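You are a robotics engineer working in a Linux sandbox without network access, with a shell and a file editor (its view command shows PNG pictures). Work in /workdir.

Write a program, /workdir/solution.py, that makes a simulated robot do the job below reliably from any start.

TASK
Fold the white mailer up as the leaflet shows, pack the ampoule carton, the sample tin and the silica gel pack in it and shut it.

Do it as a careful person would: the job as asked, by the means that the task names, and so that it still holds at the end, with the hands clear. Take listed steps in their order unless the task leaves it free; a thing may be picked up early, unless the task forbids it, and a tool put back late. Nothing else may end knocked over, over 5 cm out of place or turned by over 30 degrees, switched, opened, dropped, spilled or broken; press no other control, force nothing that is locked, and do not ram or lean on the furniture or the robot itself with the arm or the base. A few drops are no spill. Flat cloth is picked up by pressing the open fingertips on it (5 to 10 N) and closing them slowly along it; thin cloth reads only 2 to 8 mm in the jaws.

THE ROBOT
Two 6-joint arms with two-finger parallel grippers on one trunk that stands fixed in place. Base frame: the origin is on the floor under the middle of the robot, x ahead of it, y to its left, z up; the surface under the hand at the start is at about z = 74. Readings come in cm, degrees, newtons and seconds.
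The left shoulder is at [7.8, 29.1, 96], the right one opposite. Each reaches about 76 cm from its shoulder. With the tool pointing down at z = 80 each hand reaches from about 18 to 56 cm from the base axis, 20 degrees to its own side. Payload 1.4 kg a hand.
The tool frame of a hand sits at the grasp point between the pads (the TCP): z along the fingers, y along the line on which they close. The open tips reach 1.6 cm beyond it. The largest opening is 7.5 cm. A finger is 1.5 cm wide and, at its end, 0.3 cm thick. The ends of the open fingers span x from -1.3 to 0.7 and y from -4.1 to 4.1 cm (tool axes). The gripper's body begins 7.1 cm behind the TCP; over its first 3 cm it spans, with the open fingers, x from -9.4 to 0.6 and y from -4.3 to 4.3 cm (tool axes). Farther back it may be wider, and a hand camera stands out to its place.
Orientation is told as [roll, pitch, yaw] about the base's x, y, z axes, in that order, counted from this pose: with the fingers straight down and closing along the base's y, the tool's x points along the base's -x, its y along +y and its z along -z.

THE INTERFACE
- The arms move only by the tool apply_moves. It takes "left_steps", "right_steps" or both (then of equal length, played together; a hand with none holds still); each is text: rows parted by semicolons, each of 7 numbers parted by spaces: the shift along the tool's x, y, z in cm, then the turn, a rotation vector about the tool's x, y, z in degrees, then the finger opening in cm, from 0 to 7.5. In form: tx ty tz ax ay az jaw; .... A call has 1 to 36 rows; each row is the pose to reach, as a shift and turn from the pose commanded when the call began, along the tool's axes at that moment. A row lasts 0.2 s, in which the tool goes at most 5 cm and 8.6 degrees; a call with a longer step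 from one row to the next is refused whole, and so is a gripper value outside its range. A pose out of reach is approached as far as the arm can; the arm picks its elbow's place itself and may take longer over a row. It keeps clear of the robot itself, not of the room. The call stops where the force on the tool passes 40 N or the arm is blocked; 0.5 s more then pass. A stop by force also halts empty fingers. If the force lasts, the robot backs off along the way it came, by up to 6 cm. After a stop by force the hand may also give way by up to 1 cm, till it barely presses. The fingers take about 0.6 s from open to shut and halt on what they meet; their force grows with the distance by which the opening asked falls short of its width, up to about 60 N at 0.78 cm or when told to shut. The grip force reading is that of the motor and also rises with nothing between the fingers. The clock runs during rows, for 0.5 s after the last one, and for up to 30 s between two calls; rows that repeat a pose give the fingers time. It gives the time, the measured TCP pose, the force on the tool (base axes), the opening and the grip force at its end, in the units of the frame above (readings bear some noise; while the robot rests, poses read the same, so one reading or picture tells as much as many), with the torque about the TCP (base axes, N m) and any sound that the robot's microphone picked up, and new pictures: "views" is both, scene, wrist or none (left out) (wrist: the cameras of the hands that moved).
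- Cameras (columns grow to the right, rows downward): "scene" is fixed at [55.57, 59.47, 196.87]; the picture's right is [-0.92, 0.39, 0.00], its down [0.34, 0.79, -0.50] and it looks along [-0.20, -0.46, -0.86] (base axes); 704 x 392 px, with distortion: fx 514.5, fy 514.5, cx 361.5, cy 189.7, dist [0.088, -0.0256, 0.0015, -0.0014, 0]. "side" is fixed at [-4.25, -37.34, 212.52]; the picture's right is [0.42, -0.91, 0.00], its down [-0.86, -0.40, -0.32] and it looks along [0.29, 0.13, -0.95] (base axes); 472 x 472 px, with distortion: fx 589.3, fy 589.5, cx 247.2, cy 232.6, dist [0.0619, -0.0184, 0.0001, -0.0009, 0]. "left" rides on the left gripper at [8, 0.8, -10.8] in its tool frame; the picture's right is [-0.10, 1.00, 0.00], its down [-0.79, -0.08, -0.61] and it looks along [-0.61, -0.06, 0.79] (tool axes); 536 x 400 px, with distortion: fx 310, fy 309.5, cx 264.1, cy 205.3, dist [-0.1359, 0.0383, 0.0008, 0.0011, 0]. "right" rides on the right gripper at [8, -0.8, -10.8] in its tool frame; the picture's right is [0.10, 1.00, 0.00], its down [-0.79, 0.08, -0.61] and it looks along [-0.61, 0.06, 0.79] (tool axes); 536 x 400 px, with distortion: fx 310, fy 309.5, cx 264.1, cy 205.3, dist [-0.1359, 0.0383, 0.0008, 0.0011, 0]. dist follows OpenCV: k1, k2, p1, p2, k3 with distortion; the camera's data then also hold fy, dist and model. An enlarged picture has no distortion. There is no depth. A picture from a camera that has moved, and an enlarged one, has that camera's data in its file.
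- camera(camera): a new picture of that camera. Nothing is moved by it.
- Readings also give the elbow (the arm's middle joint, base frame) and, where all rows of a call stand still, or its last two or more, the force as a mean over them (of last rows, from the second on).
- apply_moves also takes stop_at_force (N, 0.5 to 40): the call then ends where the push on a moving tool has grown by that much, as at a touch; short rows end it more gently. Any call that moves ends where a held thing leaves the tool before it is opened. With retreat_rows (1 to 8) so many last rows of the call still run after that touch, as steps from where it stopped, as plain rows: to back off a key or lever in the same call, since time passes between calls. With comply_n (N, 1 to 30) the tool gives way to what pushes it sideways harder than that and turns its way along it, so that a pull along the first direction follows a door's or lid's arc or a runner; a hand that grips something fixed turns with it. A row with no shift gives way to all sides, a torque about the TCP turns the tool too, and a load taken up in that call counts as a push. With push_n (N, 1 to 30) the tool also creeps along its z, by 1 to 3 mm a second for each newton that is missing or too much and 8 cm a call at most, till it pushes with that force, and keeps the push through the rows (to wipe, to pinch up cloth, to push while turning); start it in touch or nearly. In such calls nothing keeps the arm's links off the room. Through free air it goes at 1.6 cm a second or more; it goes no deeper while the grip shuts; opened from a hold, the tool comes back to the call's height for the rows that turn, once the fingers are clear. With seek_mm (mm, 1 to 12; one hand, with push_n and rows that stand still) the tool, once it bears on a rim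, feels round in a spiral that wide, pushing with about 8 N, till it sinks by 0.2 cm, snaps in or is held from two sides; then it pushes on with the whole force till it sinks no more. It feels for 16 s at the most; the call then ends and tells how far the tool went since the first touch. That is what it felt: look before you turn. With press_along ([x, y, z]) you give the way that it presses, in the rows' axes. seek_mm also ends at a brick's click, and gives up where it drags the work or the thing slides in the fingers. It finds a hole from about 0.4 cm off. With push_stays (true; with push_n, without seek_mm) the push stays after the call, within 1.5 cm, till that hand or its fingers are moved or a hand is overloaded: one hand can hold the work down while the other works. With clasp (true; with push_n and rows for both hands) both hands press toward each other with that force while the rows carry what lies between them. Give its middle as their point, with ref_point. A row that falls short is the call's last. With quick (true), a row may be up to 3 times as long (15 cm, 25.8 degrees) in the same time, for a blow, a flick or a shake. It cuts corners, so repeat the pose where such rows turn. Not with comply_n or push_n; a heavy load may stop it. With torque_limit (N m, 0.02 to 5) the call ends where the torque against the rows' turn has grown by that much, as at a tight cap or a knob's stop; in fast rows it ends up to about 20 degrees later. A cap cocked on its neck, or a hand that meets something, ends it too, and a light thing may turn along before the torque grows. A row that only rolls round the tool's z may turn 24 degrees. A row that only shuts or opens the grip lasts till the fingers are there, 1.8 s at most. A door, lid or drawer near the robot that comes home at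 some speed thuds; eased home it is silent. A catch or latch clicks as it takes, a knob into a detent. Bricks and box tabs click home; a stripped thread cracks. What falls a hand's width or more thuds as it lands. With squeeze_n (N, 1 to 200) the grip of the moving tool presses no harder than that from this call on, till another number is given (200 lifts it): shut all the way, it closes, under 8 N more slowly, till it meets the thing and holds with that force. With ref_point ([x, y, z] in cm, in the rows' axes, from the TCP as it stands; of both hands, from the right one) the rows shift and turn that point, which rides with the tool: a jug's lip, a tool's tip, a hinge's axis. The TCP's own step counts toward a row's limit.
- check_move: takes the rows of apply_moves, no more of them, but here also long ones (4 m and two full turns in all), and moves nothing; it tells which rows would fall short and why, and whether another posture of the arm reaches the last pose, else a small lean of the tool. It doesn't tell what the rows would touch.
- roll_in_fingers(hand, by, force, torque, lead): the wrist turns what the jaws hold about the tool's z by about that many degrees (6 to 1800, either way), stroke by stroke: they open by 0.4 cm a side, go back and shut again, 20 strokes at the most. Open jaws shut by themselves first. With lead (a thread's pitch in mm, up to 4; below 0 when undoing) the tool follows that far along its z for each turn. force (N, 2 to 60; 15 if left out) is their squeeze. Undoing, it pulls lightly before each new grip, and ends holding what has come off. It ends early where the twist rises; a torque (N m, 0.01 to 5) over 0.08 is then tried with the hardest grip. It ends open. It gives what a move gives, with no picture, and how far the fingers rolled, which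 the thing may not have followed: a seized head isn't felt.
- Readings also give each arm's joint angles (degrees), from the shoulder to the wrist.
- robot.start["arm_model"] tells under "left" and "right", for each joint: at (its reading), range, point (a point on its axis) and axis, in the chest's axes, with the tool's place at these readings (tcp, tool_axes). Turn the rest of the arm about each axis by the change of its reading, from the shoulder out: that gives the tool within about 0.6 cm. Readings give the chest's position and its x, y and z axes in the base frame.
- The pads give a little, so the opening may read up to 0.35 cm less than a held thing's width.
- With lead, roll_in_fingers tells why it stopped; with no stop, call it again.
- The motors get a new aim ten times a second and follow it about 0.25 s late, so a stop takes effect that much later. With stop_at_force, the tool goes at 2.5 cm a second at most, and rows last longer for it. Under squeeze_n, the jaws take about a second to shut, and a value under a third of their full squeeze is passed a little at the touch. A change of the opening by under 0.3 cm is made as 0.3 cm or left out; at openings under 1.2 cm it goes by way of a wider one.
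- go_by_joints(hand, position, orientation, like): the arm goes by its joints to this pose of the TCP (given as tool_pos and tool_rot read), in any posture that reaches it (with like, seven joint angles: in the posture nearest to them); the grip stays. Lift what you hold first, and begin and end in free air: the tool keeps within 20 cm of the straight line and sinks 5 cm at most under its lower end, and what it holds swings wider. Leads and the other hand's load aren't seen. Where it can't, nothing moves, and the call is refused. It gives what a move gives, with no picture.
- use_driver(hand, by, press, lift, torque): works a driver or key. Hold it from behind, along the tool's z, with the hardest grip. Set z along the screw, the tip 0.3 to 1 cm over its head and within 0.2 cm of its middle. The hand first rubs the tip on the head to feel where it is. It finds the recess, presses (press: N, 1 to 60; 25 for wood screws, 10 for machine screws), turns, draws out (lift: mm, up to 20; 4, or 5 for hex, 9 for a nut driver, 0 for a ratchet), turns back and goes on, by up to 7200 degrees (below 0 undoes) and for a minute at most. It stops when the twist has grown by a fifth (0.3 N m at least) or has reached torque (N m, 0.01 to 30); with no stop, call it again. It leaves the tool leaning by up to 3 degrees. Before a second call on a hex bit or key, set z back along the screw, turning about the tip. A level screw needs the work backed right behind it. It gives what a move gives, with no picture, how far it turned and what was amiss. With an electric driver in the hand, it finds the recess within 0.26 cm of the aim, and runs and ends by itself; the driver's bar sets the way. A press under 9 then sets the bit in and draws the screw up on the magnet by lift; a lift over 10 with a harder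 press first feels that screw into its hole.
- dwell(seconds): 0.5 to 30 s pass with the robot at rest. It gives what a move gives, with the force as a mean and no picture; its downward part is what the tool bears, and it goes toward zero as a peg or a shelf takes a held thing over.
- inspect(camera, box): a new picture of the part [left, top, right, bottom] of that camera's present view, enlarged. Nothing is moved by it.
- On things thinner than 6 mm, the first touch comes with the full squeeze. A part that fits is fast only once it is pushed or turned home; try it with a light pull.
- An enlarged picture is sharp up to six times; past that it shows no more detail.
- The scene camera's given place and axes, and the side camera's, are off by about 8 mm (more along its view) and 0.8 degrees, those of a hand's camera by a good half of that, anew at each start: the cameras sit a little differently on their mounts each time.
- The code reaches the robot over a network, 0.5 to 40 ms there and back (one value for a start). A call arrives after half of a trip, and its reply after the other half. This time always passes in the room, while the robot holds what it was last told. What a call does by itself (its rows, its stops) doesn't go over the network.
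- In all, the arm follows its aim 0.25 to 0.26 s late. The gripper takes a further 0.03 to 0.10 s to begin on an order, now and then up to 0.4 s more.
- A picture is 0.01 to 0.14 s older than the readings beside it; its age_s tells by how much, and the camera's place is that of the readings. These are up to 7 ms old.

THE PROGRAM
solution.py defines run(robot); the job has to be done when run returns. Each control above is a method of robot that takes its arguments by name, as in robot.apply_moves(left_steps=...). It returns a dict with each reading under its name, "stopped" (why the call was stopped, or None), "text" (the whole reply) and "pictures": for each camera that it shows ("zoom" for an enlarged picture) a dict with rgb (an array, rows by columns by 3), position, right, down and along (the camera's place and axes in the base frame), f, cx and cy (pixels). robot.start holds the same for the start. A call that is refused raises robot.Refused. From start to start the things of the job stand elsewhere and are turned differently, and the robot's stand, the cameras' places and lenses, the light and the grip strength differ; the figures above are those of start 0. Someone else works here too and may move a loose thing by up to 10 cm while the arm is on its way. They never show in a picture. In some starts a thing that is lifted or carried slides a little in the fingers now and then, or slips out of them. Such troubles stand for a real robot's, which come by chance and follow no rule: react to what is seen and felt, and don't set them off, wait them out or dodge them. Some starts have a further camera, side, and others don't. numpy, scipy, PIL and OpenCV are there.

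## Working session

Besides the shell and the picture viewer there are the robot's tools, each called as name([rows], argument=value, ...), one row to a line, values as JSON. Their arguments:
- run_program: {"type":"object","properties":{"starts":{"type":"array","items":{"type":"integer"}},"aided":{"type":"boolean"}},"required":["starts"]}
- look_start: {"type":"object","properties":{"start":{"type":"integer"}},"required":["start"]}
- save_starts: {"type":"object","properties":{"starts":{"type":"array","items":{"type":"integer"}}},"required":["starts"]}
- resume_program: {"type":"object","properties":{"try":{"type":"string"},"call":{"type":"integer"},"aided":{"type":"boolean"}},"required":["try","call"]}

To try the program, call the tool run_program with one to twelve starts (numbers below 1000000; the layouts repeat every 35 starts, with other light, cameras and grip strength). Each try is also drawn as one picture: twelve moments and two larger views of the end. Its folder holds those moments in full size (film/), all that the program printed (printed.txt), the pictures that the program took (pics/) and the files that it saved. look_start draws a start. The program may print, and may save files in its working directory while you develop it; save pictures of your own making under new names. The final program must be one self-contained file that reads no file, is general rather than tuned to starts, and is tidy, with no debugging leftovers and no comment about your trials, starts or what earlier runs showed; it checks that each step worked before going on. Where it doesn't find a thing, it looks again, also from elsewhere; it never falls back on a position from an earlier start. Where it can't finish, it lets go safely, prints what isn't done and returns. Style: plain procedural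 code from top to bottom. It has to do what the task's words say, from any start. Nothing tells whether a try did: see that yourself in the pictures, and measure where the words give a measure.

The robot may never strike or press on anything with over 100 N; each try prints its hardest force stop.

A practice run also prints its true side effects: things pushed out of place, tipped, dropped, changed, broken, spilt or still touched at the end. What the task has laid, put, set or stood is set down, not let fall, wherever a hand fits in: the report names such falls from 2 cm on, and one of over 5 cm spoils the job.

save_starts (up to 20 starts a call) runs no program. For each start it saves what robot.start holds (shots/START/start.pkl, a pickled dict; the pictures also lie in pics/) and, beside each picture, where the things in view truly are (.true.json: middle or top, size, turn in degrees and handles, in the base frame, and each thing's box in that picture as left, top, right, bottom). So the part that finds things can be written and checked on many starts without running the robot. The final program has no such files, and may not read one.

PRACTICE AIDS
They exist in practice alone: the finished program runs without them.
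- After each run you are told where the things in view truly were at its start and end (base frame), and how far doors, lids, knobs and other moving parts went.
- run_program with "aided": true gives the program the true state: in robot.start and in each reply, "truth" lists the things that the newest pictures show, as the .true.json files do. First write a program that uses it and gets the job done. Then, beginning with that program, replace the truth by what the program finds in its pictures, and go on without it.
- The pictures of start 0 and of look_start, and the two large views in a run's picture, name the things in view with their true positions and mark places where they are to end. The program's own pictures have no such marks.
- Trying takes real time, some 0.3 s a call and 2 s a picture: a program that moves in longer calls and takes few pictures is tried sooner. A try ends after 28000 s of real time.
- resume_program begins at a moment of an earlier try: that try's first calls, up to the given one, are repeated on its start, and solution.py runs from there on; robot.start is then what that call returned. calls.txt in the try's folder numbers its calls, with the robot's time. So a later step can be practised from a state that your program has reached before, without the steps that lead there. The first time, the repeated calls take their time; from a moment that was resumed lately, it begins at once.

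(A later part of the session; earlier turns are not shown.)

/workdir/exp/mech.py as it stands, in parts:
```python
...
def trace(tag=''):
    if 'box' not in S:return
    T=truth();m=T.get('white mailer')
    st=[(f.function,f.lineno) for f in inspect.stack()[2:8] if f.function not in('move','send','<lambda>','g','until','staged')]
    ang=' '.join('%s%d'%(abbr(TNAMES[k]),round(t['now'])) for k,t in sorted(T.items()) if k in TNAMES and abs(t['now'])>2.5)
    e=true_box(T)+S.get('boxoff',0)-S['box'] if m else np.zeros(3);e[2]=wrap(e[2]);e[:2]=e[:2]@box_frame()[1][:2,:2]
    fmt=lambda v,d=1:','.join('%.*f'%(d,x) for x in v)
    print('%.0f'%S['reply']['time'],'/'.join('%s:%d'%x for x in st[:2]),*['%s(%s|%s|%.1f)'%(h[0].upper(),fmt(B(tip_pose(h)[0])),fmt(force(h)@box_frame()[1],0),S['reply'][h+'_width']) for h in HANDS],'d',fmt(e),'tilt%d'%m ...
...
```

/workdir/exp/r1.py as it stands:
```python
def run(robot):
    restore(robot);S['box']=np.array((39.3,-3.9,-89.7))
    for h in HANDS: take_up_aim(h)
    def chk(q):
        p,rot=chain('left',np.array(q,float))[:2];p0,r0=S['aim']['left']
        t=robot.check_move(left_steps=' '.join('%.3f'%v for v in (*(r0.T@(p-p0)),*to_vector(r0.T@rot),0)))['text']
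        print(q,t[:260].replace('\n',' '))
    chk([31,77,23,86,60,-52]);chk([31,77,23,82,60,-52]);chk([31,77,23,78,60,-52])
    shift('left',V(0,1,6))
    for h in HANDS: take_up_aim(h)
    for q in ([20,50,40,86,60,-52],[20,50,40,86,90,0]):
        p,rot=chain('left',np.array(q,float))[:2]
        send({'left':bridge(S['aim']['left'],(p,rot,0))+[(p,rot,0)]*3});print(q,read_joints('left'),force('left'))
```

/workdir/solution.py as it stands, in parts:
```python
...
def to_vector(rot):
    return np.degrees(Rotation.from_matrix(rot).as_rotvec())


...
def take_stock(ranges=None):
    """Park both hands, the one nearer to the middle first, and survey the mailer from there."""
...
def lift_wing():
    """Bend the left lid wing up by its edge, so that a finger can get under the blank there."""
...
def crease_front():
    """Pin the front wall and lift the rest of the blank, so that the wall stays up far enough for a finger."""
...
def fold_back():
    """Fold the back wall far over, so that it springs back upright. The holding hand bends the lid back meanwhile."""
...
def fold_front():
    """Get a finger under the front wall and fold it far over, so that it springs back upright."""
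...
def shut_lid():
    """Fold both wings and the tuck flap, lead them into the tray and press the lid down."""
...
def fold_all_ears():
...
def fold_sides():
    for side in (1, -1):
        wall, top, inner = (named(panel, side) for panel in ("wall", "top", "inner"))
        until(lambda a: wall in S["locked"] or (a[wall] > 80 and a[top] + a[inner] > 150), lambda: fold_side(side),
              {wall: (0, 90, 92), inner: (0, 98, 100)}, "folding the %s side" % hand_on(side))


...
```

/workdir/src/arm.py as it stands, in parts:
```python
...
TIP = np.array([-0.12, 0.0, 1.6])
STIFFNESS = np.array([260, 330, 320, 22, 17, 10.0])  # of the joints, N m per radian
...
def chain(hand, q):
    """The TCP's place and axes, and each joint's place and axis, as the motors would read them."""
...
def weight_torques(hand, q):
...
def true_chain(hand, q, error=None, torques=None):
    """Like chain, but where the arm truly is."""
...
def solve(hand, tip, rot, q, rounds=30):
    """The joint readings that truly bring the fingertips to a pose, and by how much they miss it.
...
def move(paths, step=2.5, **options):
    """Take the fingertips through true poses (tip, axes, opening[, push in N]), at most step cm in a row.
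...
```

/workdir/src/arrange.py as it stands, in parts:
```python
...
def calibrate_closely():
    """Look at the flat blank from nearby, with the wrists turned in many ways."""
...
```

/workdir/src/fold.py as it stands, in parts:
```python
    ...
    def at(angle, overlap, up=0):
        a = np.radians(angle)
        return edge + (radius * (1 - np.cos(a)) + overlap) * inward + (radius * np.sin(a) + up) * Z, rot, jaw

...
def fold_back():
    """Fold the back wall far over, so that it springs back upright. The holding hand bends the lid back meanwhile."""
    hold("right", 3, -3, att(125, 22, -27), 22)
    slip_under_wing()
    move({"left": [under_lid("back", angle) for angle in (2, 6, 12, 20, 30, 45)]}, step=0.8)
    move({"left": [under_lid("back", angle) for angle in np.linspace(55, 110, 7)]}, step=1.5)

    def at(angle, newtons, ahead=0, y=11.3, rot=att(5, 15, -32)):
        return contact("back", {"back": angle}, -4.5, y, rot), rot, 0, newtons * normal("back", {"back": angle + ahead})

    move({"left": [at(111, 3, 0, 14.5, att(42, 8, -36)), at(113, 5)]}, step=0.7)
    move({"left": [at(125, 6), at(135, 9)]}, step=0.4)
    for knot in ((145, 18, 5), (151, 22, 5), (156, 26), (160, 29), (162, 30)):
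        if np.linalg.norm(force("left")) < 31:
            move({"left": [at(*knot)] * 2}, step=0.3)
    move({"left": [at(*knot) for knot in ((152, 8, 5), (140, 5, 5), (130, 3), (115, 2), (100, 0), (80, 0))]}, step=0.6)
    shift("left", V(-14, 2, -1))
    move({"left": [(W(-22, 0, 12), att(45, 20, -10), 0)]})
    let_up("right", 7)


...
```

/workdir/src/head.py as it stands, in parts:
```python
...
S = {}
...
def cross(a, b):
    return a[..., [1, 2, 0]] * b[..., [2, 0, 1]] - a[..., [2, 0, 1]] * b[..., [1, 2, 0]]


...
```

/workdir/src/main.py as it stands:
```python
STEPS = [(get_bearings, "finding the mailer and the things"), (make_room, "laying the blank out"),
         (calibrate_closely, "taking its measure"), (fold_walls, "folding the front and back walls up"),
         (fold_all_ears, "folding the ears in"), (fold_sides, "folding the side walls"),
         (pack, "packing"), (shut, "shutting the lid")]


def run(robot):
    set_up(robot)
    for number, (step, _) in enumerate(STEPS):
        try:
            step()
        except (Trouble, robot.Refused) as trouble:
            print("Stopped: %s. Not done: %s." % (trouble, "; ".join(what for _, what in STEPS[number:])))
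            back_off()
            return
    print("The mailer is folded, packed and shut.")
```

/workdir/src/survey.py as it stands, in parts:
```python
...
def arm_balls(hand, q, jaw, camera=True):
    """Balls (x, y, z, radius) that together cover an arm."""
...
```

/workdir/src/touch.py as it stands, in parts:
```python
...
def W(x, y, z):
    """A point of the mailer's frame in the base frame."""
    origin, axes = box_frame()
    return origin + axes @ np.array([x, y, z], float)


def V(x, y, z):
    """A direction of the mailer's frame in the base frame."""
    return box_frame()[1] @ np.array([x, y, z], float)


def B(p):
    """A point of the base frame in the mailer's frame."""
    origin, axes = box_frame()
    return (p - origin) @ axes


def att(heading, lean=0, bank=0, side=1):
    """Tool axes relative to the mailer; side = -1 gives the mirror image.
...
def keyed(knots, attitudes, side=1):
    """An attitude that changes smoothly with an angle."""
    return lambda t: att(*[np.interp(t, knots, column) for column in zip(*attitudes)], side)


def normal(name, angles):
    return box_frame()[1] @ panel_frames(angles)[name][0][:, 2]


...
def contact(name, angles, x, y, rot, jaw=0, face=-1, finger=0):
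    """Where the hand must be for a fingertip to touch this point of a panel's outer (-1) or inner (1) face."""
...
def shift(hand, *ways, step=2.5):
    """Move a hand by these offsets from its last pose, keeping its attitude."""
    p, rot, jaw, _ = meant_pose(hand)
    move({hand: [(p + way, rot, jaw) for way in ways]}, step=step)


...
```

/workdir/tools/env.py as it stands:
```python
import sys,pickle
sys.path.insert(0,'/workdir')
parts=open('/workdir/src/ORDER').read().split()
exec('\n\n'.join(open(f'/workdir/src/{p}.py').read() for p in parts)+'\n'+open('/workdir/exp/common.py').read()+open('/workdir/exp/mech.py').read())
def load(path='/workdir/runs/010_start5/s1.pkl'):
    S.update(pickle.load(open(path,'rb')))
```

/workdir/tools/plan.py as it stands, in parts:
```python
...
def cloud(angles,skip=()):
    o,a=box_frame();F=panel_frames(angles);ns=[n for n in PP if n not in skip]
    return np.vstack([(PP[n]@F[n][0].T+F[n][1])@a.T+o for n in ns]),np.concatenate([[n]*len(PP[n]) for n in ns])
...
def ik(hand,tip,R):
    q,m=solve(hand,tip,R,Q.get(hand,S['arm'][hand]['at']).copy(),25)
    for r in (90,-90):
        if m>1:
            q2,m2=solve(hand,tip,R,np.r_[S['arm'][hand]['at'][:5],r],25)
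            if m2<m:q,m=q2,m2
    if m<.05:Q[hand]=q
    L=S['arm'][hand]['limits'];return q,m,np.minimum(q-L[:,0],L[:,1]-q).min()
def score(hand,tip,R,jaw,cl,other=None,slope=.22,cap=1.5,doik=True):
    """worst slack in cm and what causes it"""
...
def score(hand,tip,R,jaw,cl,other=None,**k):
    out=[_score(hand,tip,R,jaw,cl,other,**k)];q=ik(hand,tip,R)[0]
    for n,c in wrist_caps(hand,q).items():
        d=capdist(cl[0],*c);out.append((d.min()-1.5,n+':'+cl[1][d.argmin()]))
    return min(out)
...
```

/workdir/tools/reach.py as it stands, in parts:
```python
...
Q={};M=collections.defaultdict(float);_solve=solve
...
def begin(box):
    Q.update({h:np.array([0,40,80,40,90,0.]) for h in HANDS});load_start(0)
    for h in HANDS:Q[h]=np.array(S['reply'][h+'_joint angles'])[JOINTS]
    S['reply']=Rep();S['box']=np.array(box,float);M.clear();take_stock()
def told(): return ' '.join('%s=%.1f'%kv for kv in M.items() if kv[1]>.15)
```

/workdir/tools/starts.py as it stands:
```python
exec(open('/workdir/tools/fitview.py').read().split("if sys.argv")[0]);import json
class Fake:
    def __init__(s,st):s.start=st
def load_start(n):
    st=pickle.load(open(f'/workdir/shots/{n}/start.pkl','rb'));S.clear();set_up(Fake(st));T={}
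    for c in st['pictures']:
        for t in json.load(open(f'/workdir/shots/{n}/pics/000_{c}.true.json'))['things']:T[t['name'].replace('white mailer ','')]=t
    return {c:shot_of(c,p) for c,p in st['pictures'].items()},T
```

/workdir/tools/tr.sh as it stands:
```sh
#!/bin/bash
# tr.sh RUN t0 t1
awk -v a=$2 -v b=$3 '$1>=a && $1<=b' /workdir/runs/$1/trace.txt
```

resume_program(try="103_start107", call=161, aided=true)

```text
start 107: the program ran to its end; ended at 257 s after 10 calls; force stops 0; side effects: sp box is still touched; picture: runs/105_start107/film.png
truly, at the start (base frame, cm): white mailer middle [41.6, -16.5, 74.1], turned -97.0 degrees; ampoule carton middle [41.0, 29.3, 74.8], turned 174.0 degrees; white mailer inside top [42.0, -16.5, 74.3], turned -97.0 degrees; sample tin middle [33.6, 12.2, 74.8], turned 120.0 degrees; silica gel pack middle [49.9, -41.7, 74.8], turned 112.0 degrees; white mailer left front ear middle [34.1, -3.8, 74.1], turned to -0.0 degrees (shut 90.0, open 0.0); white mailer front wall middle [32.5, -15.3, 74.1], turned to 0.0 degrees (shut 90.0, open 0.0); white mailer right front ear middle [31.2, -26.9, 74.1], turned to -0.0 degrees (shut 90.0, open 0.0); white mailer left inner wall middle [44.0, 3.1, 74.1], turned to 0.0 degrees (shut 90.0, open 0.0); white mailer left wall top middle [43.6, -0.4, 74.1], turned to 0.0 degrees (shut 90.0, open 0.0); white mailer right outer wall middle [40.0, -29.0, 74.1], turned to -0.0 degrees (shut 90.0, open 0.0); white mailer left outer wall middle [43.1, -3.9, 74.1], turned to -0.0 degrees (shut 90.0, open 0.0); white mailer right wall top middle [39.6, -32.5, 74.1], turned to 0.0 degrees (shut 90.0, open 0.0); white mailer right inner wall middle [39.2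, -36.0, 74.1], turned to 0.0 degrees (shut 90.0, open 0.0); white mailer back wall middle [50.7, -17.6, 74.1], turned to -0.0 degrees (shut 90.0, open 0.0); white mailer right back ear middle [49.1, -29.1, 74.1], turned to 0.0 degrees (shut 90.0, open 0.0)
truly, at the end (base frame, cm): white mailer middle [39.7, -3.6, 74.1], turned -90.0 degrees; ampoule carton middle [41.0, 29.3, 74.8], turned 174.0 degrees; white mailer inside top [40.1, -3.6, 74.3], turned -90.0 degrees; sample tin middle [32.3, 32.4, 74.8], turned 160.0 degrees; silica gel pack middle [49.9, -41.7, 74.8], turned 112.0 degrees; white mailer front wall middle [30.7, -3.6, 75.1], turned to 17.1 degrees (shut 90.0, open 0.0); white mailer right front ear middle [30.8, -15.2, 75.1], turned to 0.1 degrees (shut 90.0, open 0.0); white mailer right outer wall middle [39.7, -16.2, 74.2], turned to 0.3 degrees (shut 90.0, open 0.0); white mailer back wall middle [47.4, -3.6, 76.9], turned to 57.4 degrees (shut 90.0, open 0.0); white mailer left lid wing middle [51.2, 6.7, 85.2], turned to 28.2 degrees (shut 90.0, open 0.0); white mailer right wall top middle [39.7, -19.8, 74.2], turned to -0.0 degrees (shut 90.0, open 0.0); white mailer right back ear middle [47.3, -15.2, 76.8], turned to 0.1 degrees (shut 90.0, open 0.0); white mailer left front ear middle [30.9, 8.0, 75.1], turned to 0.0 degrees (shut 90.0, open 0.0); white mailer left outer wall middle [39.7, 9.0, 74.2], turned to 0.1 degrees (shut 90.0, open 0.0); white mailer right inner wall middle [39.7, -23.3, 74.2], turned to -0.0 degrees (shut 90.0, open 0.0); white mailer left back ear middle [47.3, 8.0, 76.8], turned to 0.1 degrees (shut 90.0, open 0.0)
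truly, parts that move: white mailer left front ear turns from 90 (shut) to 0 (open) degrees: -0 at the start, -0 to -0 on the way, 0 at the end; white mailer front wall turns from 90 (shut) to 0 (open) degrees: 0 at the start, 0 to 17.1 on the way, 17.1 at the end; white mailer right front ear turns from 90 (shut) to 0 (open) degrees: -0 at the start, -0 to 0.1 on the way, 0.1 at the end; white mailer left inner wall turns from 90 (shut) to 0 (open) degrees: 0 at the start, 0 to 0 on the way, 0 at the end; white mailer left wall top turns from 90 (shut) to 0 (open) degrees: 0 at the start, 0 to 0 on the way, 0 at the end; white mailer right outer wall turns from 90 (shut) to 0 (open) degrees: -0 at the start, -0 to 0.4 on the way, 0.3 at the end; white mailer left outer wall turns from 90 (shut) to 0 (open) degrees: -0 at the start, -0 to 0.4 on the way, 0.1 at the end; white mailer right wall top turns from 90 (shut) to 0 (open) degrees: 0 at the start, 0 to 0 on the way, -0 at the end
[31, 77, 23, 86, 60, -52] every row is in reach
[31, 77, 23, 82, 60, -52] every row is in reach
[31, 77, 23, 78, 60, -52] every row is in reach
[20, 50, 40, 86, 60, -52] [ 20.   50.4  39.5  83.4  60.2 -52. ] [ 0.8 -0.7 -0.5]
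[20, 50, 40, 86, 90, 0] [20.  50.  39.7 83.9 89.8 -0.3] [-2.9  1.4 -0.5]
```

View /workdir/runs/104_start107/z_a.png

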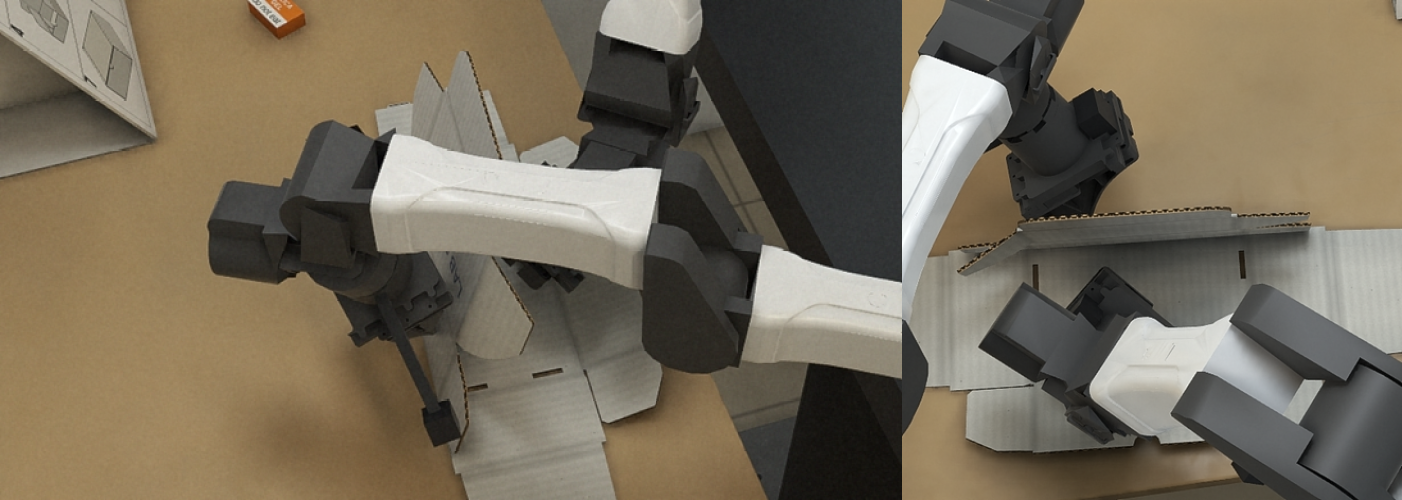

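```bash
cd /workdir; cat > tmp/q1.py <<'E'
exec(open('/workdir/tools/env.py').read())
load('runs/103_start107/calibrate_closely.pkl');S['box']=np.array((39.3,-3.9,-89.7))
q=np.array([27,67,40,76,55,-21.])
rot=att(5,15,-32);p=contact("back", {"back": 113}, -4.5, 11.3, rot)
for i in range(3):
    q,m=solve('left',p,rot,q);pts,ax=chain('left',q)[2:]
    give=np.degrees(cross(ax,(p-pts)/100)@(5*normal('back',{'back':113}))/STIFFNESS)
    t=true_chain('left',q);print(q,m,give,B(t[0]+t[1]@TIP),B(p))
print(weight_torques('left',q))
E
python3 tmp/q1.py; cat tools/dry.py | head -60
```

```text
[ 30.68  76.85  23.27  86.    60.23 -52.29] 0.5491569511341277 [ 0.3   0.27  0.23  2.21 -0.9   0.86] [-4.53  4.17  5.27] [-4.5   4.24  5.29]
[ 30.68  76.85  23.27  86.    60.23 -52.29] 0.5491569511341288 [ 0.3   0.27  0.23  2.21 -0.9   0.86] [-4.53  4.17  5.27] [-4.5   4.24  5.29]
[ 30.68  76.85  23.27  86.    60.23 -52.29] 0.5491569511341277 [ 0.3   0.27  0.23  2.21 -0.9   0.86] [-4.53  4.17  5.27] [-4.5   4.24  5.29]
[ 0.   12.98  5.04  0.11  0.26  0.  ]
exec(open('/workdir/tools/plan.py').read())
D={'ang':{},'skip':(),'pose':{},'n':0}
def state(ang,skip=()): D['ang']=dict(ang);D['skip']=skip;D['cl']=cloud(ang,skip=('base',)+tuple(skip));D['all']=cloud(ang)
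def put(hand,p,R,j=0): D['pose'][hand]=(p,R,j,np.zeros(3))
def meant_pose(hand): return D['pose'][hand]
def tip_pose(hand): return D['pose'][hand][:2]
def force(hand): return np.array([0,0,18.])
def move(paths,step=2.5,**k):
    import inspect
    for hand,path in paths.items():
        worst=[];other=D['pose'].get(HANDS[hand=='left'])
        for pose in path:
            pose=(np.asarray(pose[0],float),*pose[1:],np.zeros(3))[:4];last=D['pose'].get(hand,pose)
            v=to_vector(pose[1]@last[1].T);n=int(max(np.linalg.norm(pose[0]-last[0])/1.2,np.linalg.norm(v)/8,0))+1;w=[]
            for t in np.arange(1,n+1)/n:
                w.append(score(hand,last[0]+t*(pose[0]-last[0]),from_vector(t*v)@last[1],last[2]+t*(pose[2]-last[2]),D['cl'],other and other[:3]))
            worst.append(min(w));D['pose'][hand]=pose
        f=inspect.stack()[1]
        bad=[(i,w) for i,w in enumerate(worst) if w[0]<D.get('thr',.3)]
        if bad:print(f.function,f.lineno,hand[0],'/%d'%len(worst),' '.join('%d:%.1f(%s)'%(i,*w) for i,w in bad))
def swing(hand,p,R,jaw=None,**k):
    import inspect
    last=D['pose'].get(hand);jaw=(last[2] if last else 0) if jaw is None else jaw
    if last is not None:
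        q0=ik(hand,last[0],last[1])[0];q1,m,_=ik(hand,np.asarray(p,float),R);w=[];other=D['pose'].get(HANDS[hand=='left']);n=int(np.abs(q1-q0).max()/6)+2
        for t in np.arange(1,n+1)/n:
            q=q0+t*(q1-q0);Q[hand]=q;tp,tr=true_chain(hand,q)[:2]
            w.append((*score(hand,tp+tr@TIP,tr,jaw,D['all'],other and other[:3],slope=9,cap=2),round(t,2)))
            c=D['all'];d=np.linalg.norm(c[0]-tp-tr@TIP,axis=1);w.append((d.min()-2.5,'tip:'+c[1][d.argmin()],round(t,2)))
        f=inspect.stack()[1];b=min(w)
        if b[0]<D.get('thr',.3) or m>.1:print(f.function,f.lineno,hand[0],'SWING %.1f(%s)@%s miss %.1f'%(*b,m))
    put(hand,p,R,jaw)
def show(*a,**k):pass
report=zoom=rebox=extra=mark=show
S['reply']={'left_width':0,'right_width':0}
```

```bash
cd /workdir; cat tools/plan.py; cat tools/reach.py; cat tmp/r1.py
```

```text
exec(open('/workdir/tools/env.py').read());exec(open('/workdir/tools/shape.py').read())
from scipy.optimize import minimize
load('/workdir/runs/024_start5/s1.pkl');S['error']={h:ERROR_MEAN.copy() for h in HANDS};S['box']=np.array([38.5,0,-90.])
def _pts(poly,g=.8):
    P=np.array(poly,float);o=[]
    for a,b in zip(P,np.roll(P,-1,0)):
        n=max(1,int(np.linalg.norm(b-a)/.5));o+=list(a+np.outer(np.arange(n)/n,b-a))
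    for x in np.arange(P[:,0].min()+.4,P[:,0].max(),g):
        for y in np.arange(P[:,1].min()+.4,P[:,1].max(),g):
            if cv2.pointPolygonTest(P.astype('f4'),(x,y),False)>0:o.append([x,y])
    return np.c_[np.array(o),np.full(len(o),CARD/2)]
PP={n:_pts(p[3]) for n,p in PANELS.items()}
def cloud(angles,skip=()):
    o,a=box_frame();F=panel_frames(angles);ns=[n for n in PP if n not in skip]
    return np.vstack([(PP[n]@F[n][0].T+F[n][1])@a.T+o for n in ns]),np.concatenate([[n]*len(PP[n]) for n in ns])
_H={}
def hulls(jaw):
    jaw=round(jaw,1)
    if jaw not in _H:
        P=hand_pieces(jaw);P['wrist']=boxpts((-8.4,-.4),(-4,4),(-15,-27))
        _H[jaw]={n:(v-TIP,np.unique(ConvexHull(v-TIP).equations.round(4),axis=0)) for n,v in P.items()}
    return _H[jaw]
def verts(tip,R,jaw): return np.vstack([v for v,_ in hulls(jaw).values()])@R.T+tip
def handcloud(tip,R,jaw):
    o=[]
    for v,_ in hulls(jaw).values():
        i,j=np.triu_indices(len(v),1);k=slice(None,None,1+len(i)//60);o+=[v,(v[i[k]]+v[j[k]])/2]
    return np.vstack(o)@R.T+tip
Q={};STAND=52
def ik(hand,tip,R):
    q,m=solve(hand,tip,R,Q.get(hand,S['arm'][hand]['at']).copy(),25)
    for r in (90,-90):
        if m>1:
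            q2,m2=solve(hand,tip,R,np.r_[S['arm'][hand]['at'][:5],r],25)
            if m2<m:q,m=q2,m2
    if m<.05:Q[hand]=q
    L=S['arm'][hand]['limits'];return q,m,np.minimum(q-L[:,0],L[:,1]-q).min()
def score(hand,tip,R,jaw,cl,other=None,slope=.22,cap=1.5,doik=True):
    """worst slack in cm and what causes it"""
    pts,names=cl;loc=(pts-tip)@R;near=np.abs(loc+[0,0,12]).max(1)<17;loc=loc[near];nm=names[near];out=[(3,'free')]
    d=np.minimum(np.linalg.norm(loc-[0,jaw/2,0],axis=1),np.linalg.norm(loc+[0,jaw/2,0],axis=1))
    keep=d>2;loc,nm,d=loc[keep],nm[keep],d[keep];need=np.minimum(slope*(d-1.5),cap)
    if len(loc):
        for n,(v,E) in hulls(jaw).items():
            s=((loc@E[:,:3].T+E[:,3]).max(1)-.12-need)*cap/np.maximum(need,.5);i=s.argmin();out.append((s[i],n+':'+nm[i]))
    Vv=verts(tip,R,jaw);far=np.linalg.norm(Vv-tip,axis=1)>7
    out.append(((Vv[far,2]-TABLE-1.5).min(),'table'));low=Vv[:,2]<93
    if low.any():out.append((Vv[low,0].min()-17,'shelf'))
    Hc=handcloud(tip,R,jaw);Hc=Hc[(Hc[:,2]<104)];out.append((np.maximum(Hc[:,1]+7,STAND+.25*(Hc[:,2]-74)-Hc[:,0]).min(),'stand'))
    if other is not None:
        lo=(handcloud(*other)-tip)@R
        out.append((min((lo@E[:,:3].T+E[:,3]).max(1).min() for v,E in hulls(jaw).values())-2,'other'))
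        out.append((np.linalg.norm(tip+R@[-4.8,0,-17]-other[0]-other[1]@[-4.8,0,-17])-17.5,'wrists'))
    if doik:
        q,m,mg=ik(hand,tip,R);out.append(((mg-10)/6-3*m,'ik'))
    return min(out)
def search(hand,frames,starts,n=1,show=2,**k):
    """frames: (tip or f(R)->tip, jaw, cloud, other); attitudes: n keyframes, linear between"""
    T=np.linspace(0,n-1,len(frames));res=[]
    def atts(v):
        v=v.reshape(n,3);return [[np.interp(t,range(n),v[:,i]) for i in range(3)] for t in T]
    def ev(v):
        return [score(hand,f[0](att(*a)) if callable(f[0]) else f[0],att(*a),*f[1:],**k) for f,a in zip(frames,atts(v))]
    def cost(v):
        s=np.array([e[0] for e in ev(v)]);return np.log(np.exp(-3*np.minimum(s,1.5)).sum())/3+.002*np.abs(np.diff(v.reshape(n,3),axis=0)).sum()
    for s in starts:
        v=np.array(s,float).ravel();v=np.tile(v,n) if len(v)==3 else v
        r=minimize(cost,v,method='Nelder-Mead',options=dict(initial_simplex=np.vstack([v,v+14*np.eye(len(v))]),maxfev=90*n,xatol=1,fatol=.02));res.append((r.fun,r.x))
    for f,v in sorted(res,key=lambda r:r[0])[:show]:print('%.2f'%f,v.reshape(n,3).round().tolist(),' '.join('%.1f(%s)'%e for e in ev(v)))
def check(hand,frames,A,**k):
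    print(' '.join('%.1f(%s)'%score(hand,f[0],att(*a),*f[1:],**k) for f,a in zip(frames,A)))
def jam(hand,p,R,n):
    q,m,mg=ik(hand,p,R);pts,ax=chain(hand,q)[2:];J=cross(ax,(p-pts)/100).T;C=J@np.diag(1/STIFFNESS)@J.T*100;K=np.linalg.inv(C)
    return 'Kzx/Kxx %.2f  Kxx %.1f  Czx/Cxx %.2f Cxx %.2f ik %.1f %.0f'%(-Z@K@n/(n@K@n),n@K@n,Z@C@n/(n@C@n),n@C@n,m,mg)
def wrist(p,R): return p+R@[-4.8,0,-17]
def wrist_caps(hand,q):
    """capsules (a,b,r) of the wrist motor, wrist link and forearm"""
    tp,tr,pts,ax=true_chain(hand,q);c=tp+tr@[-4.4,0,-16.63];o=unit(pts[4]-c)
    return {'j5':(c+2*o,c+7.3*o,3.3),'j4':(c+5*o,pts[3],3.6),'fore':(pts[3],pts[2],4.2)}
def capdist(P,a,b,r):
    t=np.clip((P-a)@(b-a)/((b-a)@(b-a)),0,1);return np.linalg.norm(P-a-t[:,None]*(b-a),axis=1)-r
_score=score
def score(hand,tip,R,jaw,cl,other=None,**k):
    out=[_score(hand,tip,R,jaw,cl,other,**k)];q=ik(hand,tip,R)[0]
    for n,c in wrist_caps(hand,q).items():
        d=capdist(cl[0],*c);out.append((d.min()-1.5,n+':'+cl[1][d.argmin()]))
    return min(out)
def dists(hand,tip,R,jaw,cl):
    loc=(cl[0]-tip)@R;o={}
    for n,(v,E) in hulls(jaw).items():
        if n!='wrist':o[n]=(loc@E[:,:3].T+E[:,3]).max(1)
    for n,c in wrist_caps(hand,ik(hand,tip,R)[0]).items():o[n]=capdist(cl[0],*c)
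    return o
def cma(cost,x0,sig,n=600,lam=16,seed=0):
    rng=np.random.default_rng(seed);m=np.array(x0,float);d=len(m);C=np.diag(np.array(sig,float)**2);mu=lam//3
    w=np.log(mu+.5)-np.log(np.arange(1,mu+1));w/=w.sum();best=(cost(m),m.copy())
    for g in range(n//lam):
        Xs=rng.multivariate_normal(m,C,lam);f=np.array([cost(x) for x in Xs]);o=f.argsort()
        if f[o[0]]<best[0]:best=(f[o[0]],Xs[o[0]].copy())
        Dv=Xs[o[:mu]]-m;m=m+w@Dv;C=.85*C+.15*(Dv.T*w)@Dv
    f=cost(m);return min(best,(f,m),key=lambda b:b[0])
def softmin(s): return np.log(np.exp(-3*np.minimum(s,1.5)).sum())/3
exec(open('/workdir/tools/starts.py').read())
import collections
Q={};M=collections.defaultdict(float);_solve=solve
def solve(hand,tip,rot,q,rounds=30):
    q,m=_solve(hand,tip,rot,q,rounds);f=sys._getframe(1);names=[]
    while f and len(names)<3:
        if f.f_code.co_name not in('move','swing','shift','<listcomp>','<lambda>','until','set_jaw','press','let_up'):names.append(f.f_code.co_name+':%d'%f.f_lineno*(not names))
        f=f.f_back
    Q['last']=(hand,q,m,'/'.join(n for n in names[:2]))
    if sys._getframe(1).f_code.co_name=='move':M[Q['last'][3]+hand[0]]=max(M[Q['last'][3]+hand[0]],m);Q[hand]=q;return q,0
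    if m<.05:Q[hand]=q
    return q,m
_swing=swing
def swing(hand,tip,rot,jaw=None,**k):
    try:_swing(hand,tip,rot,jaw)
    except Trouble:pass
    h,q,m,who=Q['last'];Q[hand]=q;S['aim'][hand]=chain(hand,q)[:2];S['meant'].pop(hand,None);M[who+hand[0]]=max(M[who+hand[0]],m)
def read_joints(hand): return Q[hand]
def send(rows,**k):
    for h,p in rows.items():S['aim'][h],S['jaw'][h]=p[-1][:2],p[-1][2];S['meant'].pop(h,None)
    return True
def tip_pose(h): return meant_pose(h)[:2]
def force(h): return np.array([0,0,18.])
def survey(ranges=None): S['angles'].update({k:v[1] for k,v in (ranges or {}).items()})
def until(done,step,ranges,what,tries=3): step();take_stock(ranges)
class Rep(dict):
    def __missing__(s,k): return .6 if 'width' in k else 0
def begin(box):
    Q.update({h:np.array([0,40,80,40,90,0.]) for h in HANDS});load_start(0)
    for h in HANDS:Q[h]=np.array(S['reply'][h+'_joint angles'])[JOINTS]
    S['reply']=Rep();S['box']=np.array(box,float);M.clear();take_stock()
def told(): return ' '.join('%s=%.1f'%kv for kv in M.items() if kv[1]>.15)
exec(open('/workdir/tools/reach.py').read())
for x,y,a in eval(sys.argv[1]):
    begin((x,y,a));B0=S['box'].copy();A=S['angles']
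    lift_wing();A['wing L']=28;take_stock();crease_front();A['front']=16;take_stock();S['box']=B0+(.3,-.4,-3);fold_back();A.update({'back':87,'lid':-33,'back ear L':-33,'back ear R':-42});take_stock()
    S['box']=B0+(.8,-1.1,-8);fold_front();A.update({'front':86,'front ear L':-33,'front ear R':-33});S['box']=B0+(1.6,-.9,-12);take_stock();fold_all_ears();fold_sides();print((x,y,a),told())
```

```bash
cd /workdir; cat > tools/margin.py <<'E'
exec(open('/workdir/tools/reach.py').read())
G={};_send=send
def send(rows,**k):
    f=sys._getframe(1);ismove=f.f_code.co_name=='move'
    while f.f_code.co_name in('move','swing','shift','set_jaw','press','let_up'):f=f.f_back
    who='%s:%d'%(f.f_code.co_name,f.f_lineno)
    for h,P in rows.items():
        q=Q[h].copy();L=S['arm'][h]['limits']
        for p,rot,_ in (P[::-1] if ismove else P[-1:]):
            for _ in range(3):
                now,nr,pts,ax=chain(h,q);jac=np.vstack([cross(ax,now-pts).T,20*ax.T]);miss=np.r_[p-now,np.radians(20*to_vector(rot@nr.T))]
                q=q+np.degrees(np.linalg.solve(jac.T@jac+.05*np.eye(6),jac.T@miss))
            mg=np.minimum(q-L[:,0],L[:,1]-q);mg[2]-=15;j=mg.argmin();key=who+h[0]
            if mg[j]<G.get(key,(99,))[0]:G[key]=(mg[j],j+1,q[j])
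    return _send(rows,**k)
def audit(x,y,a,lid=True):
    begin((x,y,a));G.clear();B0=S['box'].copy();A=S['angles'];S['edges']=np.array([[20,-55],[78,55.]])
    lift_wing();A['wing L']=28;S['box']=B0+(.2,0,-2);take_stock();crease_front();A['front']=16;take_stock();S['box']=B0+(.8,-.7,-6);fold_back();A.update({'back':87,'lid':-33,'back ear L':-33,'back ear R':-42});take_stock()
    S['box']=B0+(.8,-1.1,-9);fold_front();A.update({'front':86,'front ear L':-33,'front ear R':-33});S['box']=B0+(1.9,-1,-14);take_stock();fold_all_ears();fold_sides()
    if lid:shut_lid()
    print((x,y,a),' '.join('%s=J%d@%.0f'%(k,j,v) for k,(m,j,v) in G.items() if m<4),'|',told())
if sys.argv[0].endswith('margin.py'):
    for b in eval(sys.argv[1]):audit(*b)
E
python3 tools/margin.py "[(38.3,0,-85.5),(38.3,-4,-85.5),(41.5,0,-85.5),(38.3,6,-85.5)]"; grep -n "def fold_ear\b\|def fold_ear(" solution.py
```

```text
(38.3, 0, -85.5) fold_back:1518l=J4@88 fold_back:1519l=J4@88 fold_back:1522l=J4@88 fold_back:1523l=J4@87 fold_back:1524l=J4@86 fold_back:1525l=J4@86 fold_ear:1579l=J3@12 fold_ear:1580l=J3@15 | fold_back:1518/auditl=0.6 fold_back:1519/auditl=0.5 fold_back:1522/auditl=0.3 fold_back:1523/auditl=1.0 fold_back:1524/auditl=0.9 fold_back:1525/auditl=0.4 fold_ear:1579/fold_earsl=0.2 fold_ear:1580/fold_earsl=0.9
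(38.3, -4, -85.5) fold_back:1518l=J4@88 fold_back:1519l=J4@88 fold_back:1522l=J4@88 fold_back:1523l=J3@14 fold_back:1524l=J3@18 fold_back:1525l=J4@86 fold_ear:1578l=J3@14 fold_ear:1579l=J3@12 fold_ear:1580l=J3@15 | fold_back:1518/auditl=0.8 fold_back:1519/auditl=0.7 fold_back:1522/auditl=0.5 fold_back:1523/auditl=1.2 fold_back:1524/auditl=1.1 fold_back:1525/auditl=0.5 fold_ear:1579/fold_earsl=0.2 fold_ear:1580/fold_earsl=0.9
(41.5, 0, -85.5) fold_back:1512l=J3@-21 fold_back:1513l=J3@12 fold_back:1518l=J4@88 fold_back:1519l=J4@89 fold_back:1522l=J4@89 fold_back:1523l=J3@14 fold_back:1524l=J3@16 fold_back:1525l=J4@86 fold_ear:1579l=J3@13 fold_ear:1580l=J3@16 | fold_back:1512/auditl=0.2 fold_back:1513/auditl=0.2 fold_back:1518/auditl=1.0 fold_back:1519/auditl=0.9 fold_back:1522/auditl=0.7 fold_back:1523/auditl=1.4 fold_back:1524/auditl=1.3 fold_back:1525/auditl=0.8 fold_ear:1578/fold_earsl=0.5 fold_ear:1579/fold_earsl=0.4
(38.3, 6, -85.5) fold_back:1518l=J4@88 fold_back:1519l=J4@88 fold_back:1522l=J4@88 fold_back:1523l=J4@87 fold_back:1524l=J4@86 fold_back:1525l=J4@86 fold_ear:1579l=J3@9 fold_ear:1580l=J3@16 fold_ear:1579r=J6@116 fold_ear:1580r=J6@114 straighten_walls:1623r=J6@116 straighten_walls:1624r=J6@116 straighten_walls:1625r=J6@116 fold_wing:1860r=J6@116 fold_wing:1861r=J6@116 leave_wing:1868r=J6@116 leave_wing:1869r=J6@115 | fold_back:1518/auditl=0.4 fold_back:1519/auditl=0.4 fold_back:1523/auditl=0.8 fold_back:1524/auditl=0.9 fold_back:1525/auditl=0.5 fold_ear:1578/fold_earsl=0.3 fold_ear:1580/fold_earsl=0.6 straighten_walls:1623/fold_all_earsr=0.3 straighten_walls:1624/fold_all_earsr=0.4
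1564:def fold_ear(side, wall):
```

```bash
cd /workdir; tools/tr.sh 103_start105 328 365 | cut -c1-200
```

```text
328 hold:661/pin_base:1589 L(-18.1,-4.2,16.0|-0,-1,-1|7.5) R(5.6,1.9,0.4|1,-2,10|0.0) d 0.1,0.0,0.2  B84 F88 feL-36 WL27 l-32 beR-39 feR-36 
328 press:647/hold:662 L(-18.1,-4.2,16.0|0,-2,1|7.5) R(5.6,1.8,0.3|-0,-0,11|0.0) d 0.1,0.0,0.2  B84 F88 feL-36 WL27 l-32 beR-39 feR-36 
329 press:647/hold:662 L(-18.1,-4.2,16.0|1,-0,-0|7.5) R(5.6,1.7,0.2|1,-1,17|0.0) d 0.1,0.0,0.2  B84 F88 feL-36 WL27 l-32 beR-39 feR-36 
333 swing:346/fold_ear:1577 L(-21.9,-0.1,11.0|0,-1,0|0.0) R(5.7,1.7,0.2|1,-0,17|0.0) d 0.1,0.0,0.2  B84 F88 l-32 beR-39 feR-36 
335 swing:346/fold_ear:1578 L(-17.0,11.8,7.7|-0,-2,1|0.0) R(5.7,1.7,0.2|1,-1,16|0.0) d 0.1,0.0,0.1  B84 F88 beL-39 WL27 beR-39 feR-36 
338 fold_ear:1579/fold_ears:1599 L(-12.0,10.0,2.1|-1,3,-0|0.0) R(5.5,1.9,0.4|2,-1,5|0.0) d 0.0,0.1,-0.5  B83 F88 beL-46 WL27 beR-39 feR-36 TROUBLE stopped in row 8 (left hand): the force on the tool p
340 shift:633/back_off:716 L(-13.6,8.7,1.2|-0,-4,-2|0.0) R(5.5,1.9,0.5|-0,0,2|0.0) d 0.0,0.1,-0.5  B82 F88 beL-39 WL27 beR-39 feR-36 TROUBLE stopped in row 4 (left hand): the force on the tool passed 
344 shift:633/back_off:716 L(-18.3,7.9,13.3|-1,6,0|0.0) R(5.5,1.9,0.5|1,-1,2|0.0) d 0.0,0.1,-0.5  B82 F88 beL-39 WL27 l-32 beR-39 feR-36 
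346 set_jaw:638/back_off:715 L(-18.3,7.9,13.3|-1,3,1|0.0) R(5.3,2.2,0.6|-0,0,2|1.5) d -0.1,-0.1,-1.0  B82 F88 beL-39 WL27 l-32 beR-39 feR-36 
350 shift:633/back_off:716 L(-18.4,7.9,13.3|-1,1,-1|0.0) R(14.3,2.1,13.7|-1,-0,-1|1.5) d -0.1,-0.1,-1.1  beL-39 WL27 beR-39 feR-36 
351 swing:346/park:680 L(-18.4,7.9,13.3|1,2,-1|0.0) R(18.0,-4.0,15.9|-1,1,0|7.5) d -0.1,-0.1,-1.1  beL-39 WL27 l-32 feR-36 
354 swing:346/park:680 L(-17.8,-4.3,15.9|-1,1,-2|7.5) R(18.1,-4.0,15.9|-1,1,0|7.5) d -0.1,-0.1,-1.1  feL-36 WL27 beR-39 feR-36 
360 swing:346/hold:655 L(-17.6,-4.5,15.9|-1,0,0|7.5) R(5.5,2.2,12.1|1,-3,0|0.0) d 0.1,0.0,0.0  B82 F88 feL-36 WL27 l-32 beR-39 feR-36 
362 hold:660/pin_base:1589 L(-17.6,-4.5,15.9|-0,2,1|7.5) R(5.4,2.1,1.5|1,-1,1|0.0) d 0.1,-0.0,-0.0  B82 F88 feL-36 WL27 l-32 beR-39 feR-36 
364 hold:661/pin_base:1589 L(-17.6,-4.5,15.9|0,1,1|7.5) R(5.4,2.0,0.4|2,-1,7|0.0) d 0.1,-0.0,-0.0  B82 F88 feL-36 WL27 l-32 beR-39 feR-36 
364 press:647/hold:662 L(-17.6,-4.5,15.9|-0,0,0|7.5) R(5.5,1.9,0.3|0,0,14|0.0) d 0.1,-0.0,-0.0  B82 F88 feL-36 WL27 l-32 beR-39 feR-36 
365 press:647/hold:662 L(-17.6,-4.5,15.9|0,2,-0|7.5) R(5.6,1.9,0.2|1,-1,20|0.0) d 0.1,-0.0,-0.0  B82 F88 feL-36 WL27 l-32 beR-39 feR-36 
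```

```bash
cd /workdir
cat > tmp/s1.py <<'E'
exec(open('/workdir/tools/plan.py').read())
ST=[(100,0,0),(113,-3,0),(135,-35,-4),(150,-57,-35),(162,-73,-76)]
def ev(a,x,box):
    S['box']=np.array(box);out=[];other=(W(3,-3,.25),att(125,22,-27),0);Q['left']=np.array([28,70,40,70,60,-50.])
    for b,l,e in ST:
        A={'back':b,'lid':l,'front':17,'wing L':28,'back ear L':e,'back ear R':e};R=att(*a)
        p=contact('back',A,x,11.3,R);s=score('left',p,R,0,cloud(A,skip=('base',)),other,doik=False);q,m,_=ik('left',p,R)
        out.append('%.1f(%s) %d,%d'%(*s,q[2],q[3]))
    return ' | '.join(out)
for a,x in (((5,15,-32),-4.5),((5,28,-32),-4.5),((5,35,-30),-4.5),((15,30,-32),-4.5),((25,25,-36),-4.5),((-5,32,-28),-4.5),((10,30,-27),-4.5),((10,30,-27),-6),((15,35,-32),-6)):
    for box in ((39.2,-4,-92.),):print(a,x,ev(a,x,box))
E
python3 tmp/s1.py
```

```text
(5, 15, -32) -4.5 0.1(body:lid) 20,86 | 1.1(body:lid) 24,86 | 0.3(body:wing L) 27,86 | -0.3(body:lid) 29,86 | -0.6(body:wing L) 29,86
(5, 28, -32) -4.5 -0.1(body:wing L) 20,86 | 0.9(body:wing L) 24,86 | 0.2(body:lid) 31,84 | -0.3(body:lid) 42,77 | -0.7(body:lid) 47,73
(5, 35, -30) -4.5 -0.2(body:wing L) 21,86 | 0.7(body:lid) 39,76 | 0.0(body:lid) 54,66 | -0.5(body:lid) 60,61 | -1.2(g1:back ear L) 63,58
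(15, 30, -32) -4.5 -0.6(body:wing L) 32,77 | 0.3(body:wing L) 44,70 | -0.3(body:wing L) 58,61 | -0.9(body:wing L) 64,57 | -1.4(g1:back ear L) 67,54
(25, 25, -36) -4.5 -0.6(body:wing L) 30,77 | 0.3(body:wing L) 43,70 | -0.4(body:wing L) 57,61 | -0.9(body:wing L) 63,56 | -1.7(g1:back ear L) 66,53
(-5, 32, -28) -4.5 0.0(body:lid) 23,86 | 1.0(body:lid) 27,86 | 0.4(body:lid) 31,86 | -0.2(body:lid) 42,78 | -0.6(body:lid) 47,75
(10, 30, -27) -4.5 -0.8(body:wing L) 36,75 | 0.1(body:wing L) 47,69 | -0.5(body:wing L) 59,61 | -1.1(body:wing L) 65,56 | -1.5(body:wing L) 68,53
(10, 30, -27) -6 -0.3(body:wing L) 40,74 | 0.6(body:wing L) 50,68 | 0.0(body:wing L) 62,61 | -0.6(body:wing L) 67,56 | -2.0(g1:back ear L) 70,53
(15, 35, -32) -6 -0.1(body:wing L) 50,65 | 0.6(body:wing L) 58,60 | 0.1(body:wing L) 69,53 | -0.4(body:wing L) 74,49 | -3.0(g1:back ear L) 76,46
```

```bash
cd /workdir; sed -i '/^for a,x in/,$d' tmp/s1.py; cat >> tmp/s1.py <<'E'
for a,x in (((5,33,-30),-5),((8,36,-31),-5),((10,34,-33),-5.5),((5,27,-29),-4.5),((0,30,-27),-4.5)):
    for box in ((39.2,-4,-92.),(42.3,0,-92.),(39.2,6,-92.)):print(a,x,box[:2],ev(a,x,box))
E
python3 tmp/s1.py
```

```text
(5, 33, -30) -5 (39.2, -4) -0.1(body:wing L) 22,86 | 0.8(body:wing L) 34,80 | 0.2(body:wing L) 51,70 | -0.4(body:wing L) 58,64 | -1.3(g1:back ear L) 61,61
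(5, 33, -30) -5 (42.3, 0) -0.1(body:wing L) 22,86 | 0.8(body:wing L) 26,86 | 0.2(body:wing L) 35,82 | -0.4(body:wing L) 45,76 | -1.3(g1:back ear L) 50,72
(5, 33, -30) -5 (39.2, 6) -0.1(body:wing L) 45,84 | 0.8(body:wing L) 54,79 | 0.2(body:wing L) 65,72 | -0.4(body:wing L) 70,68 | -1.3(g1:back ear L) 73,65
(8, 36, -31) -5 (39.2, -4) -0.1(body:wing L) 36,76 | 0.7(body:wing L) 47,70 | 0.1(body:wing L) 59,61 | -0.4(body:wing L) 65,57 | -1.9(g1:back ear L) 68,54
(8, 36, -31) -5 (42.3, 0) -0.1(body:wing L) 21,86 | 0.7(body:wing L) 25,86 | 0.1(body:wing L) 46,74 | -0.4(body:wing L) 54,68 | -1.9(g1:back ear L) 58,65
(8, 36, -31) -5 (39.2, 6) -0.1(body:wing L) 52,79 | 0.7(body:wing L) 59,74 | 0.1(body:wing L) 70,68 | -0.4(body:wing L) 75,64 | -1.9(g1:back ear L) 77,61
(10, 34, -33) -5.5 (39.2, -4) 0.1(body:wing L) 29,81 | 0.9(body:wing L) 42,74 | 0.3(body:wing L) 56,65 | -0.1(body:wing L) 62,60 | -2.2(g1:back ear L) 66,57
(10, 34, -33) -5.5 (42.3, 0) 0.1(body:wing L) 22,86 | 0.9(body:wing L) 26,86 | 0.3(body:wing L) 42,78 | -0.1(body:wing L) 50,72 | -2.2(g1:back ear L) 54,69
(10, 34, -33) -5.5 (39.2, 6) 0.1(body:wing L) 48,82 | 0.9(body:wing L) 56,78 | 0.3(body:wing L) 67,71 | -0.1(body:wing L) 72,67 | -2.2(g1:back ear L) 75,64
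(5, 27, -29) -4.5 (39.2, -4) -0.4(body:wing L) 20,86 | 0.6(body:wing L) 24,86 | -0.1(body:lid) 40,78 | -0.7(body:lid) 48,72 | -1.1(body:lid) 52,68
(5, 27, -29) -4.5 (42.3, 0) -0.4(body:wing L) 20,86 | 0.6(body:wing L) 24,86 | -0.1(body:lid) 29,86 | -0.7(body:lid) 35,82 | -1.1(body:lid) 41,78
(5, 27, -29) -4.5 (39.2, 6) -0.4(body:wing L) 42,86 | 0.6(body:wing L) 49,82 | -0.1(body:lid) 61,75 | -0.7(body:lid) 67,70 | -1.1(body:lid) 70,68
(0, 30, -27) -4.5 (39.2, -4) -0.3(body:wing L) 22,86 | 0.7(body:lid) 25,86 | -0.0(body:lid) 42,76 | -0.6(body:lid) 50,71 | -1.0(body:lid) 54,67
(0, 30, -27) -4.5 (42.3, 0) -0.3(body:wing L) 22,86 | 0.7(body:lid) 26,86 | -0.0(body:lid) 30,86 | -0.6(body:lid) 38,81 | -1.0(body:lid) 43,77
(0, 30, -27) -4.5 (39.2, 6) -0.3(body:wing L) 43,86 | 0.7(body:lid) 51,82 | -0.0(body:lid) 62,74 | -0.6(body:lid) 68,70 | -1.0(body:lid) 71,67
```

```bash
cd /workdir; python3 - <<'E'
s=open('src/fold.py').read()
old=s[s.index("    def at(angle, newtons, ahead=0, y=11.3, rot=att(5, 15, -32)):"):s.index("    move({\"left\": [at(125, 6), at(135, 9)]}, step=0.4)")]
new='''    def at(angle, newtons, ahead=0, y=11.3):
        rot = att(42, 12, -36) if y > 12.4 else keyed([120, 150], [(10, 35, -31), (5, 29, -30)])(angle)
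        return contact("back", {"back": angle}, -4.7, y, rot), rot, 0, newtons * normal("back", {"back": angle + ahead})

    move({"left": [at(111, 3, 0, 14.5), at(113, 5)]}, step=0.7)
'''
s=s.replace(old,new)
s=s.replace("(115, 2), (100, 0), (80, 0))]}, step=0.6)\n    shift(\"left\", V(-14, 2, -1))","(115, 2), (100, 0), (90, 0))]}, step=0.6)\n    shift(\"left\", V(-3, 1.5, 0), V(-9, 4, 0), V(-14, 3, -1))")
open('src/fold.py','w').write(s)
s=open('tools/margin.py').read()
s=s.replace("            if mg[j]<G.get","""            b=arm_balls(h,q,_j);sh=np.maximum(b[:,0]-b[:,3]-14.8,b[:,2]-b[:,3]-85)[b[:,0]>12];sh=sh[np.linalg.norm(b[b[:,0]>12,:3]-p,axis=1)<26].min()
            if sh<SH.get(key,9):SH[key]=sh
            if mg[j]<G.get""").replace("for p,rot,_ in (P","for p,rot,_j in (P").replace("G={};","G={};SH={};")
s=s.replace("def audit(x,y,a,lid=True):\n    begin((x,y,a));G.clear();","def rep(t):print(t,' '.join('%s=J%d@%.0f'%(k,j,v) for k,(m,j,v) in G.items() if m<4),'|',' '.join('%s~%.1f'%kv for kv in SH.items() if kv[1]<1));G.clear();SH.clear()\ndef later(x,y,a):\n    begin((x,y,a));G.clear();SH.clear();S['angles'].update({'wing L':28,'back':87,'lid':-33,'back ear L':-38,'back ear R':-42,'front':86,'front ear L':-33,'front ear R':-33});fold_all_ears();fold_sides();rep((x,y,a))\ndef audit(x,y,a,lid=True):\n    begin((x,y,a));G.clear();SH.clear();")
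s=s.replace(";fold_all_ears();fold_sides()\n    if lid:shut_lid()\n","\n")
s=s[:s.index("    print((x,y,a),' '.join")]+"    rep((x,y,a))\nif sys.argv[0].endswith('margin.py'):\n    for b in eval(sys.argv[2]):globals()[sys.argv[1]](*b)\n"
open('tools/margin.py','w').write(s)
E
python3 tools/margin.py audit "[(38.3,0,-85.5),(38.3,-4,-85.5),(41.5,0,-85.5),(38.3,6,-85.5)]" & python3 tools/margin.py later "[(40,0,-99),(38.5,0,-90),(37,0,-90),(38.5,-4,-90),(38.5,6,-92),(38.5,0,-85)]"; wait
```

```text
(38.3, 0, -85.5) fold_back:1525l=J4@86 | 
(38.3, -4, -85.5) fold_back:1525l=J3@18 | 
(41.5, 0, -85.5) fold_back:1512l=J3@-21 fold_back:1513l=J3@12 fold_back:1519l=J4@88 fold_back:1524l=J3@15 fold_back:1525l=J3@16 fold_back:1526l=J4@86 | 
(38.3, 6, -85.5) fold_back:1525l=J4@86 fold_back:1526l=J4@86 | 
(40, 0, -99) fold_ear:1580l=J3@12 fold_ear:1581l=J3@15 | 
(38.5, 0, -90)  | 
(37, 0, -90)  | 
(38.5, -4, -90)  | 
(38.5, 6, -92) straighten_walls:1624r=J6@115 straighten_walls:1625r=J6@116 | 
(38.5, 0, -85)  | 
```

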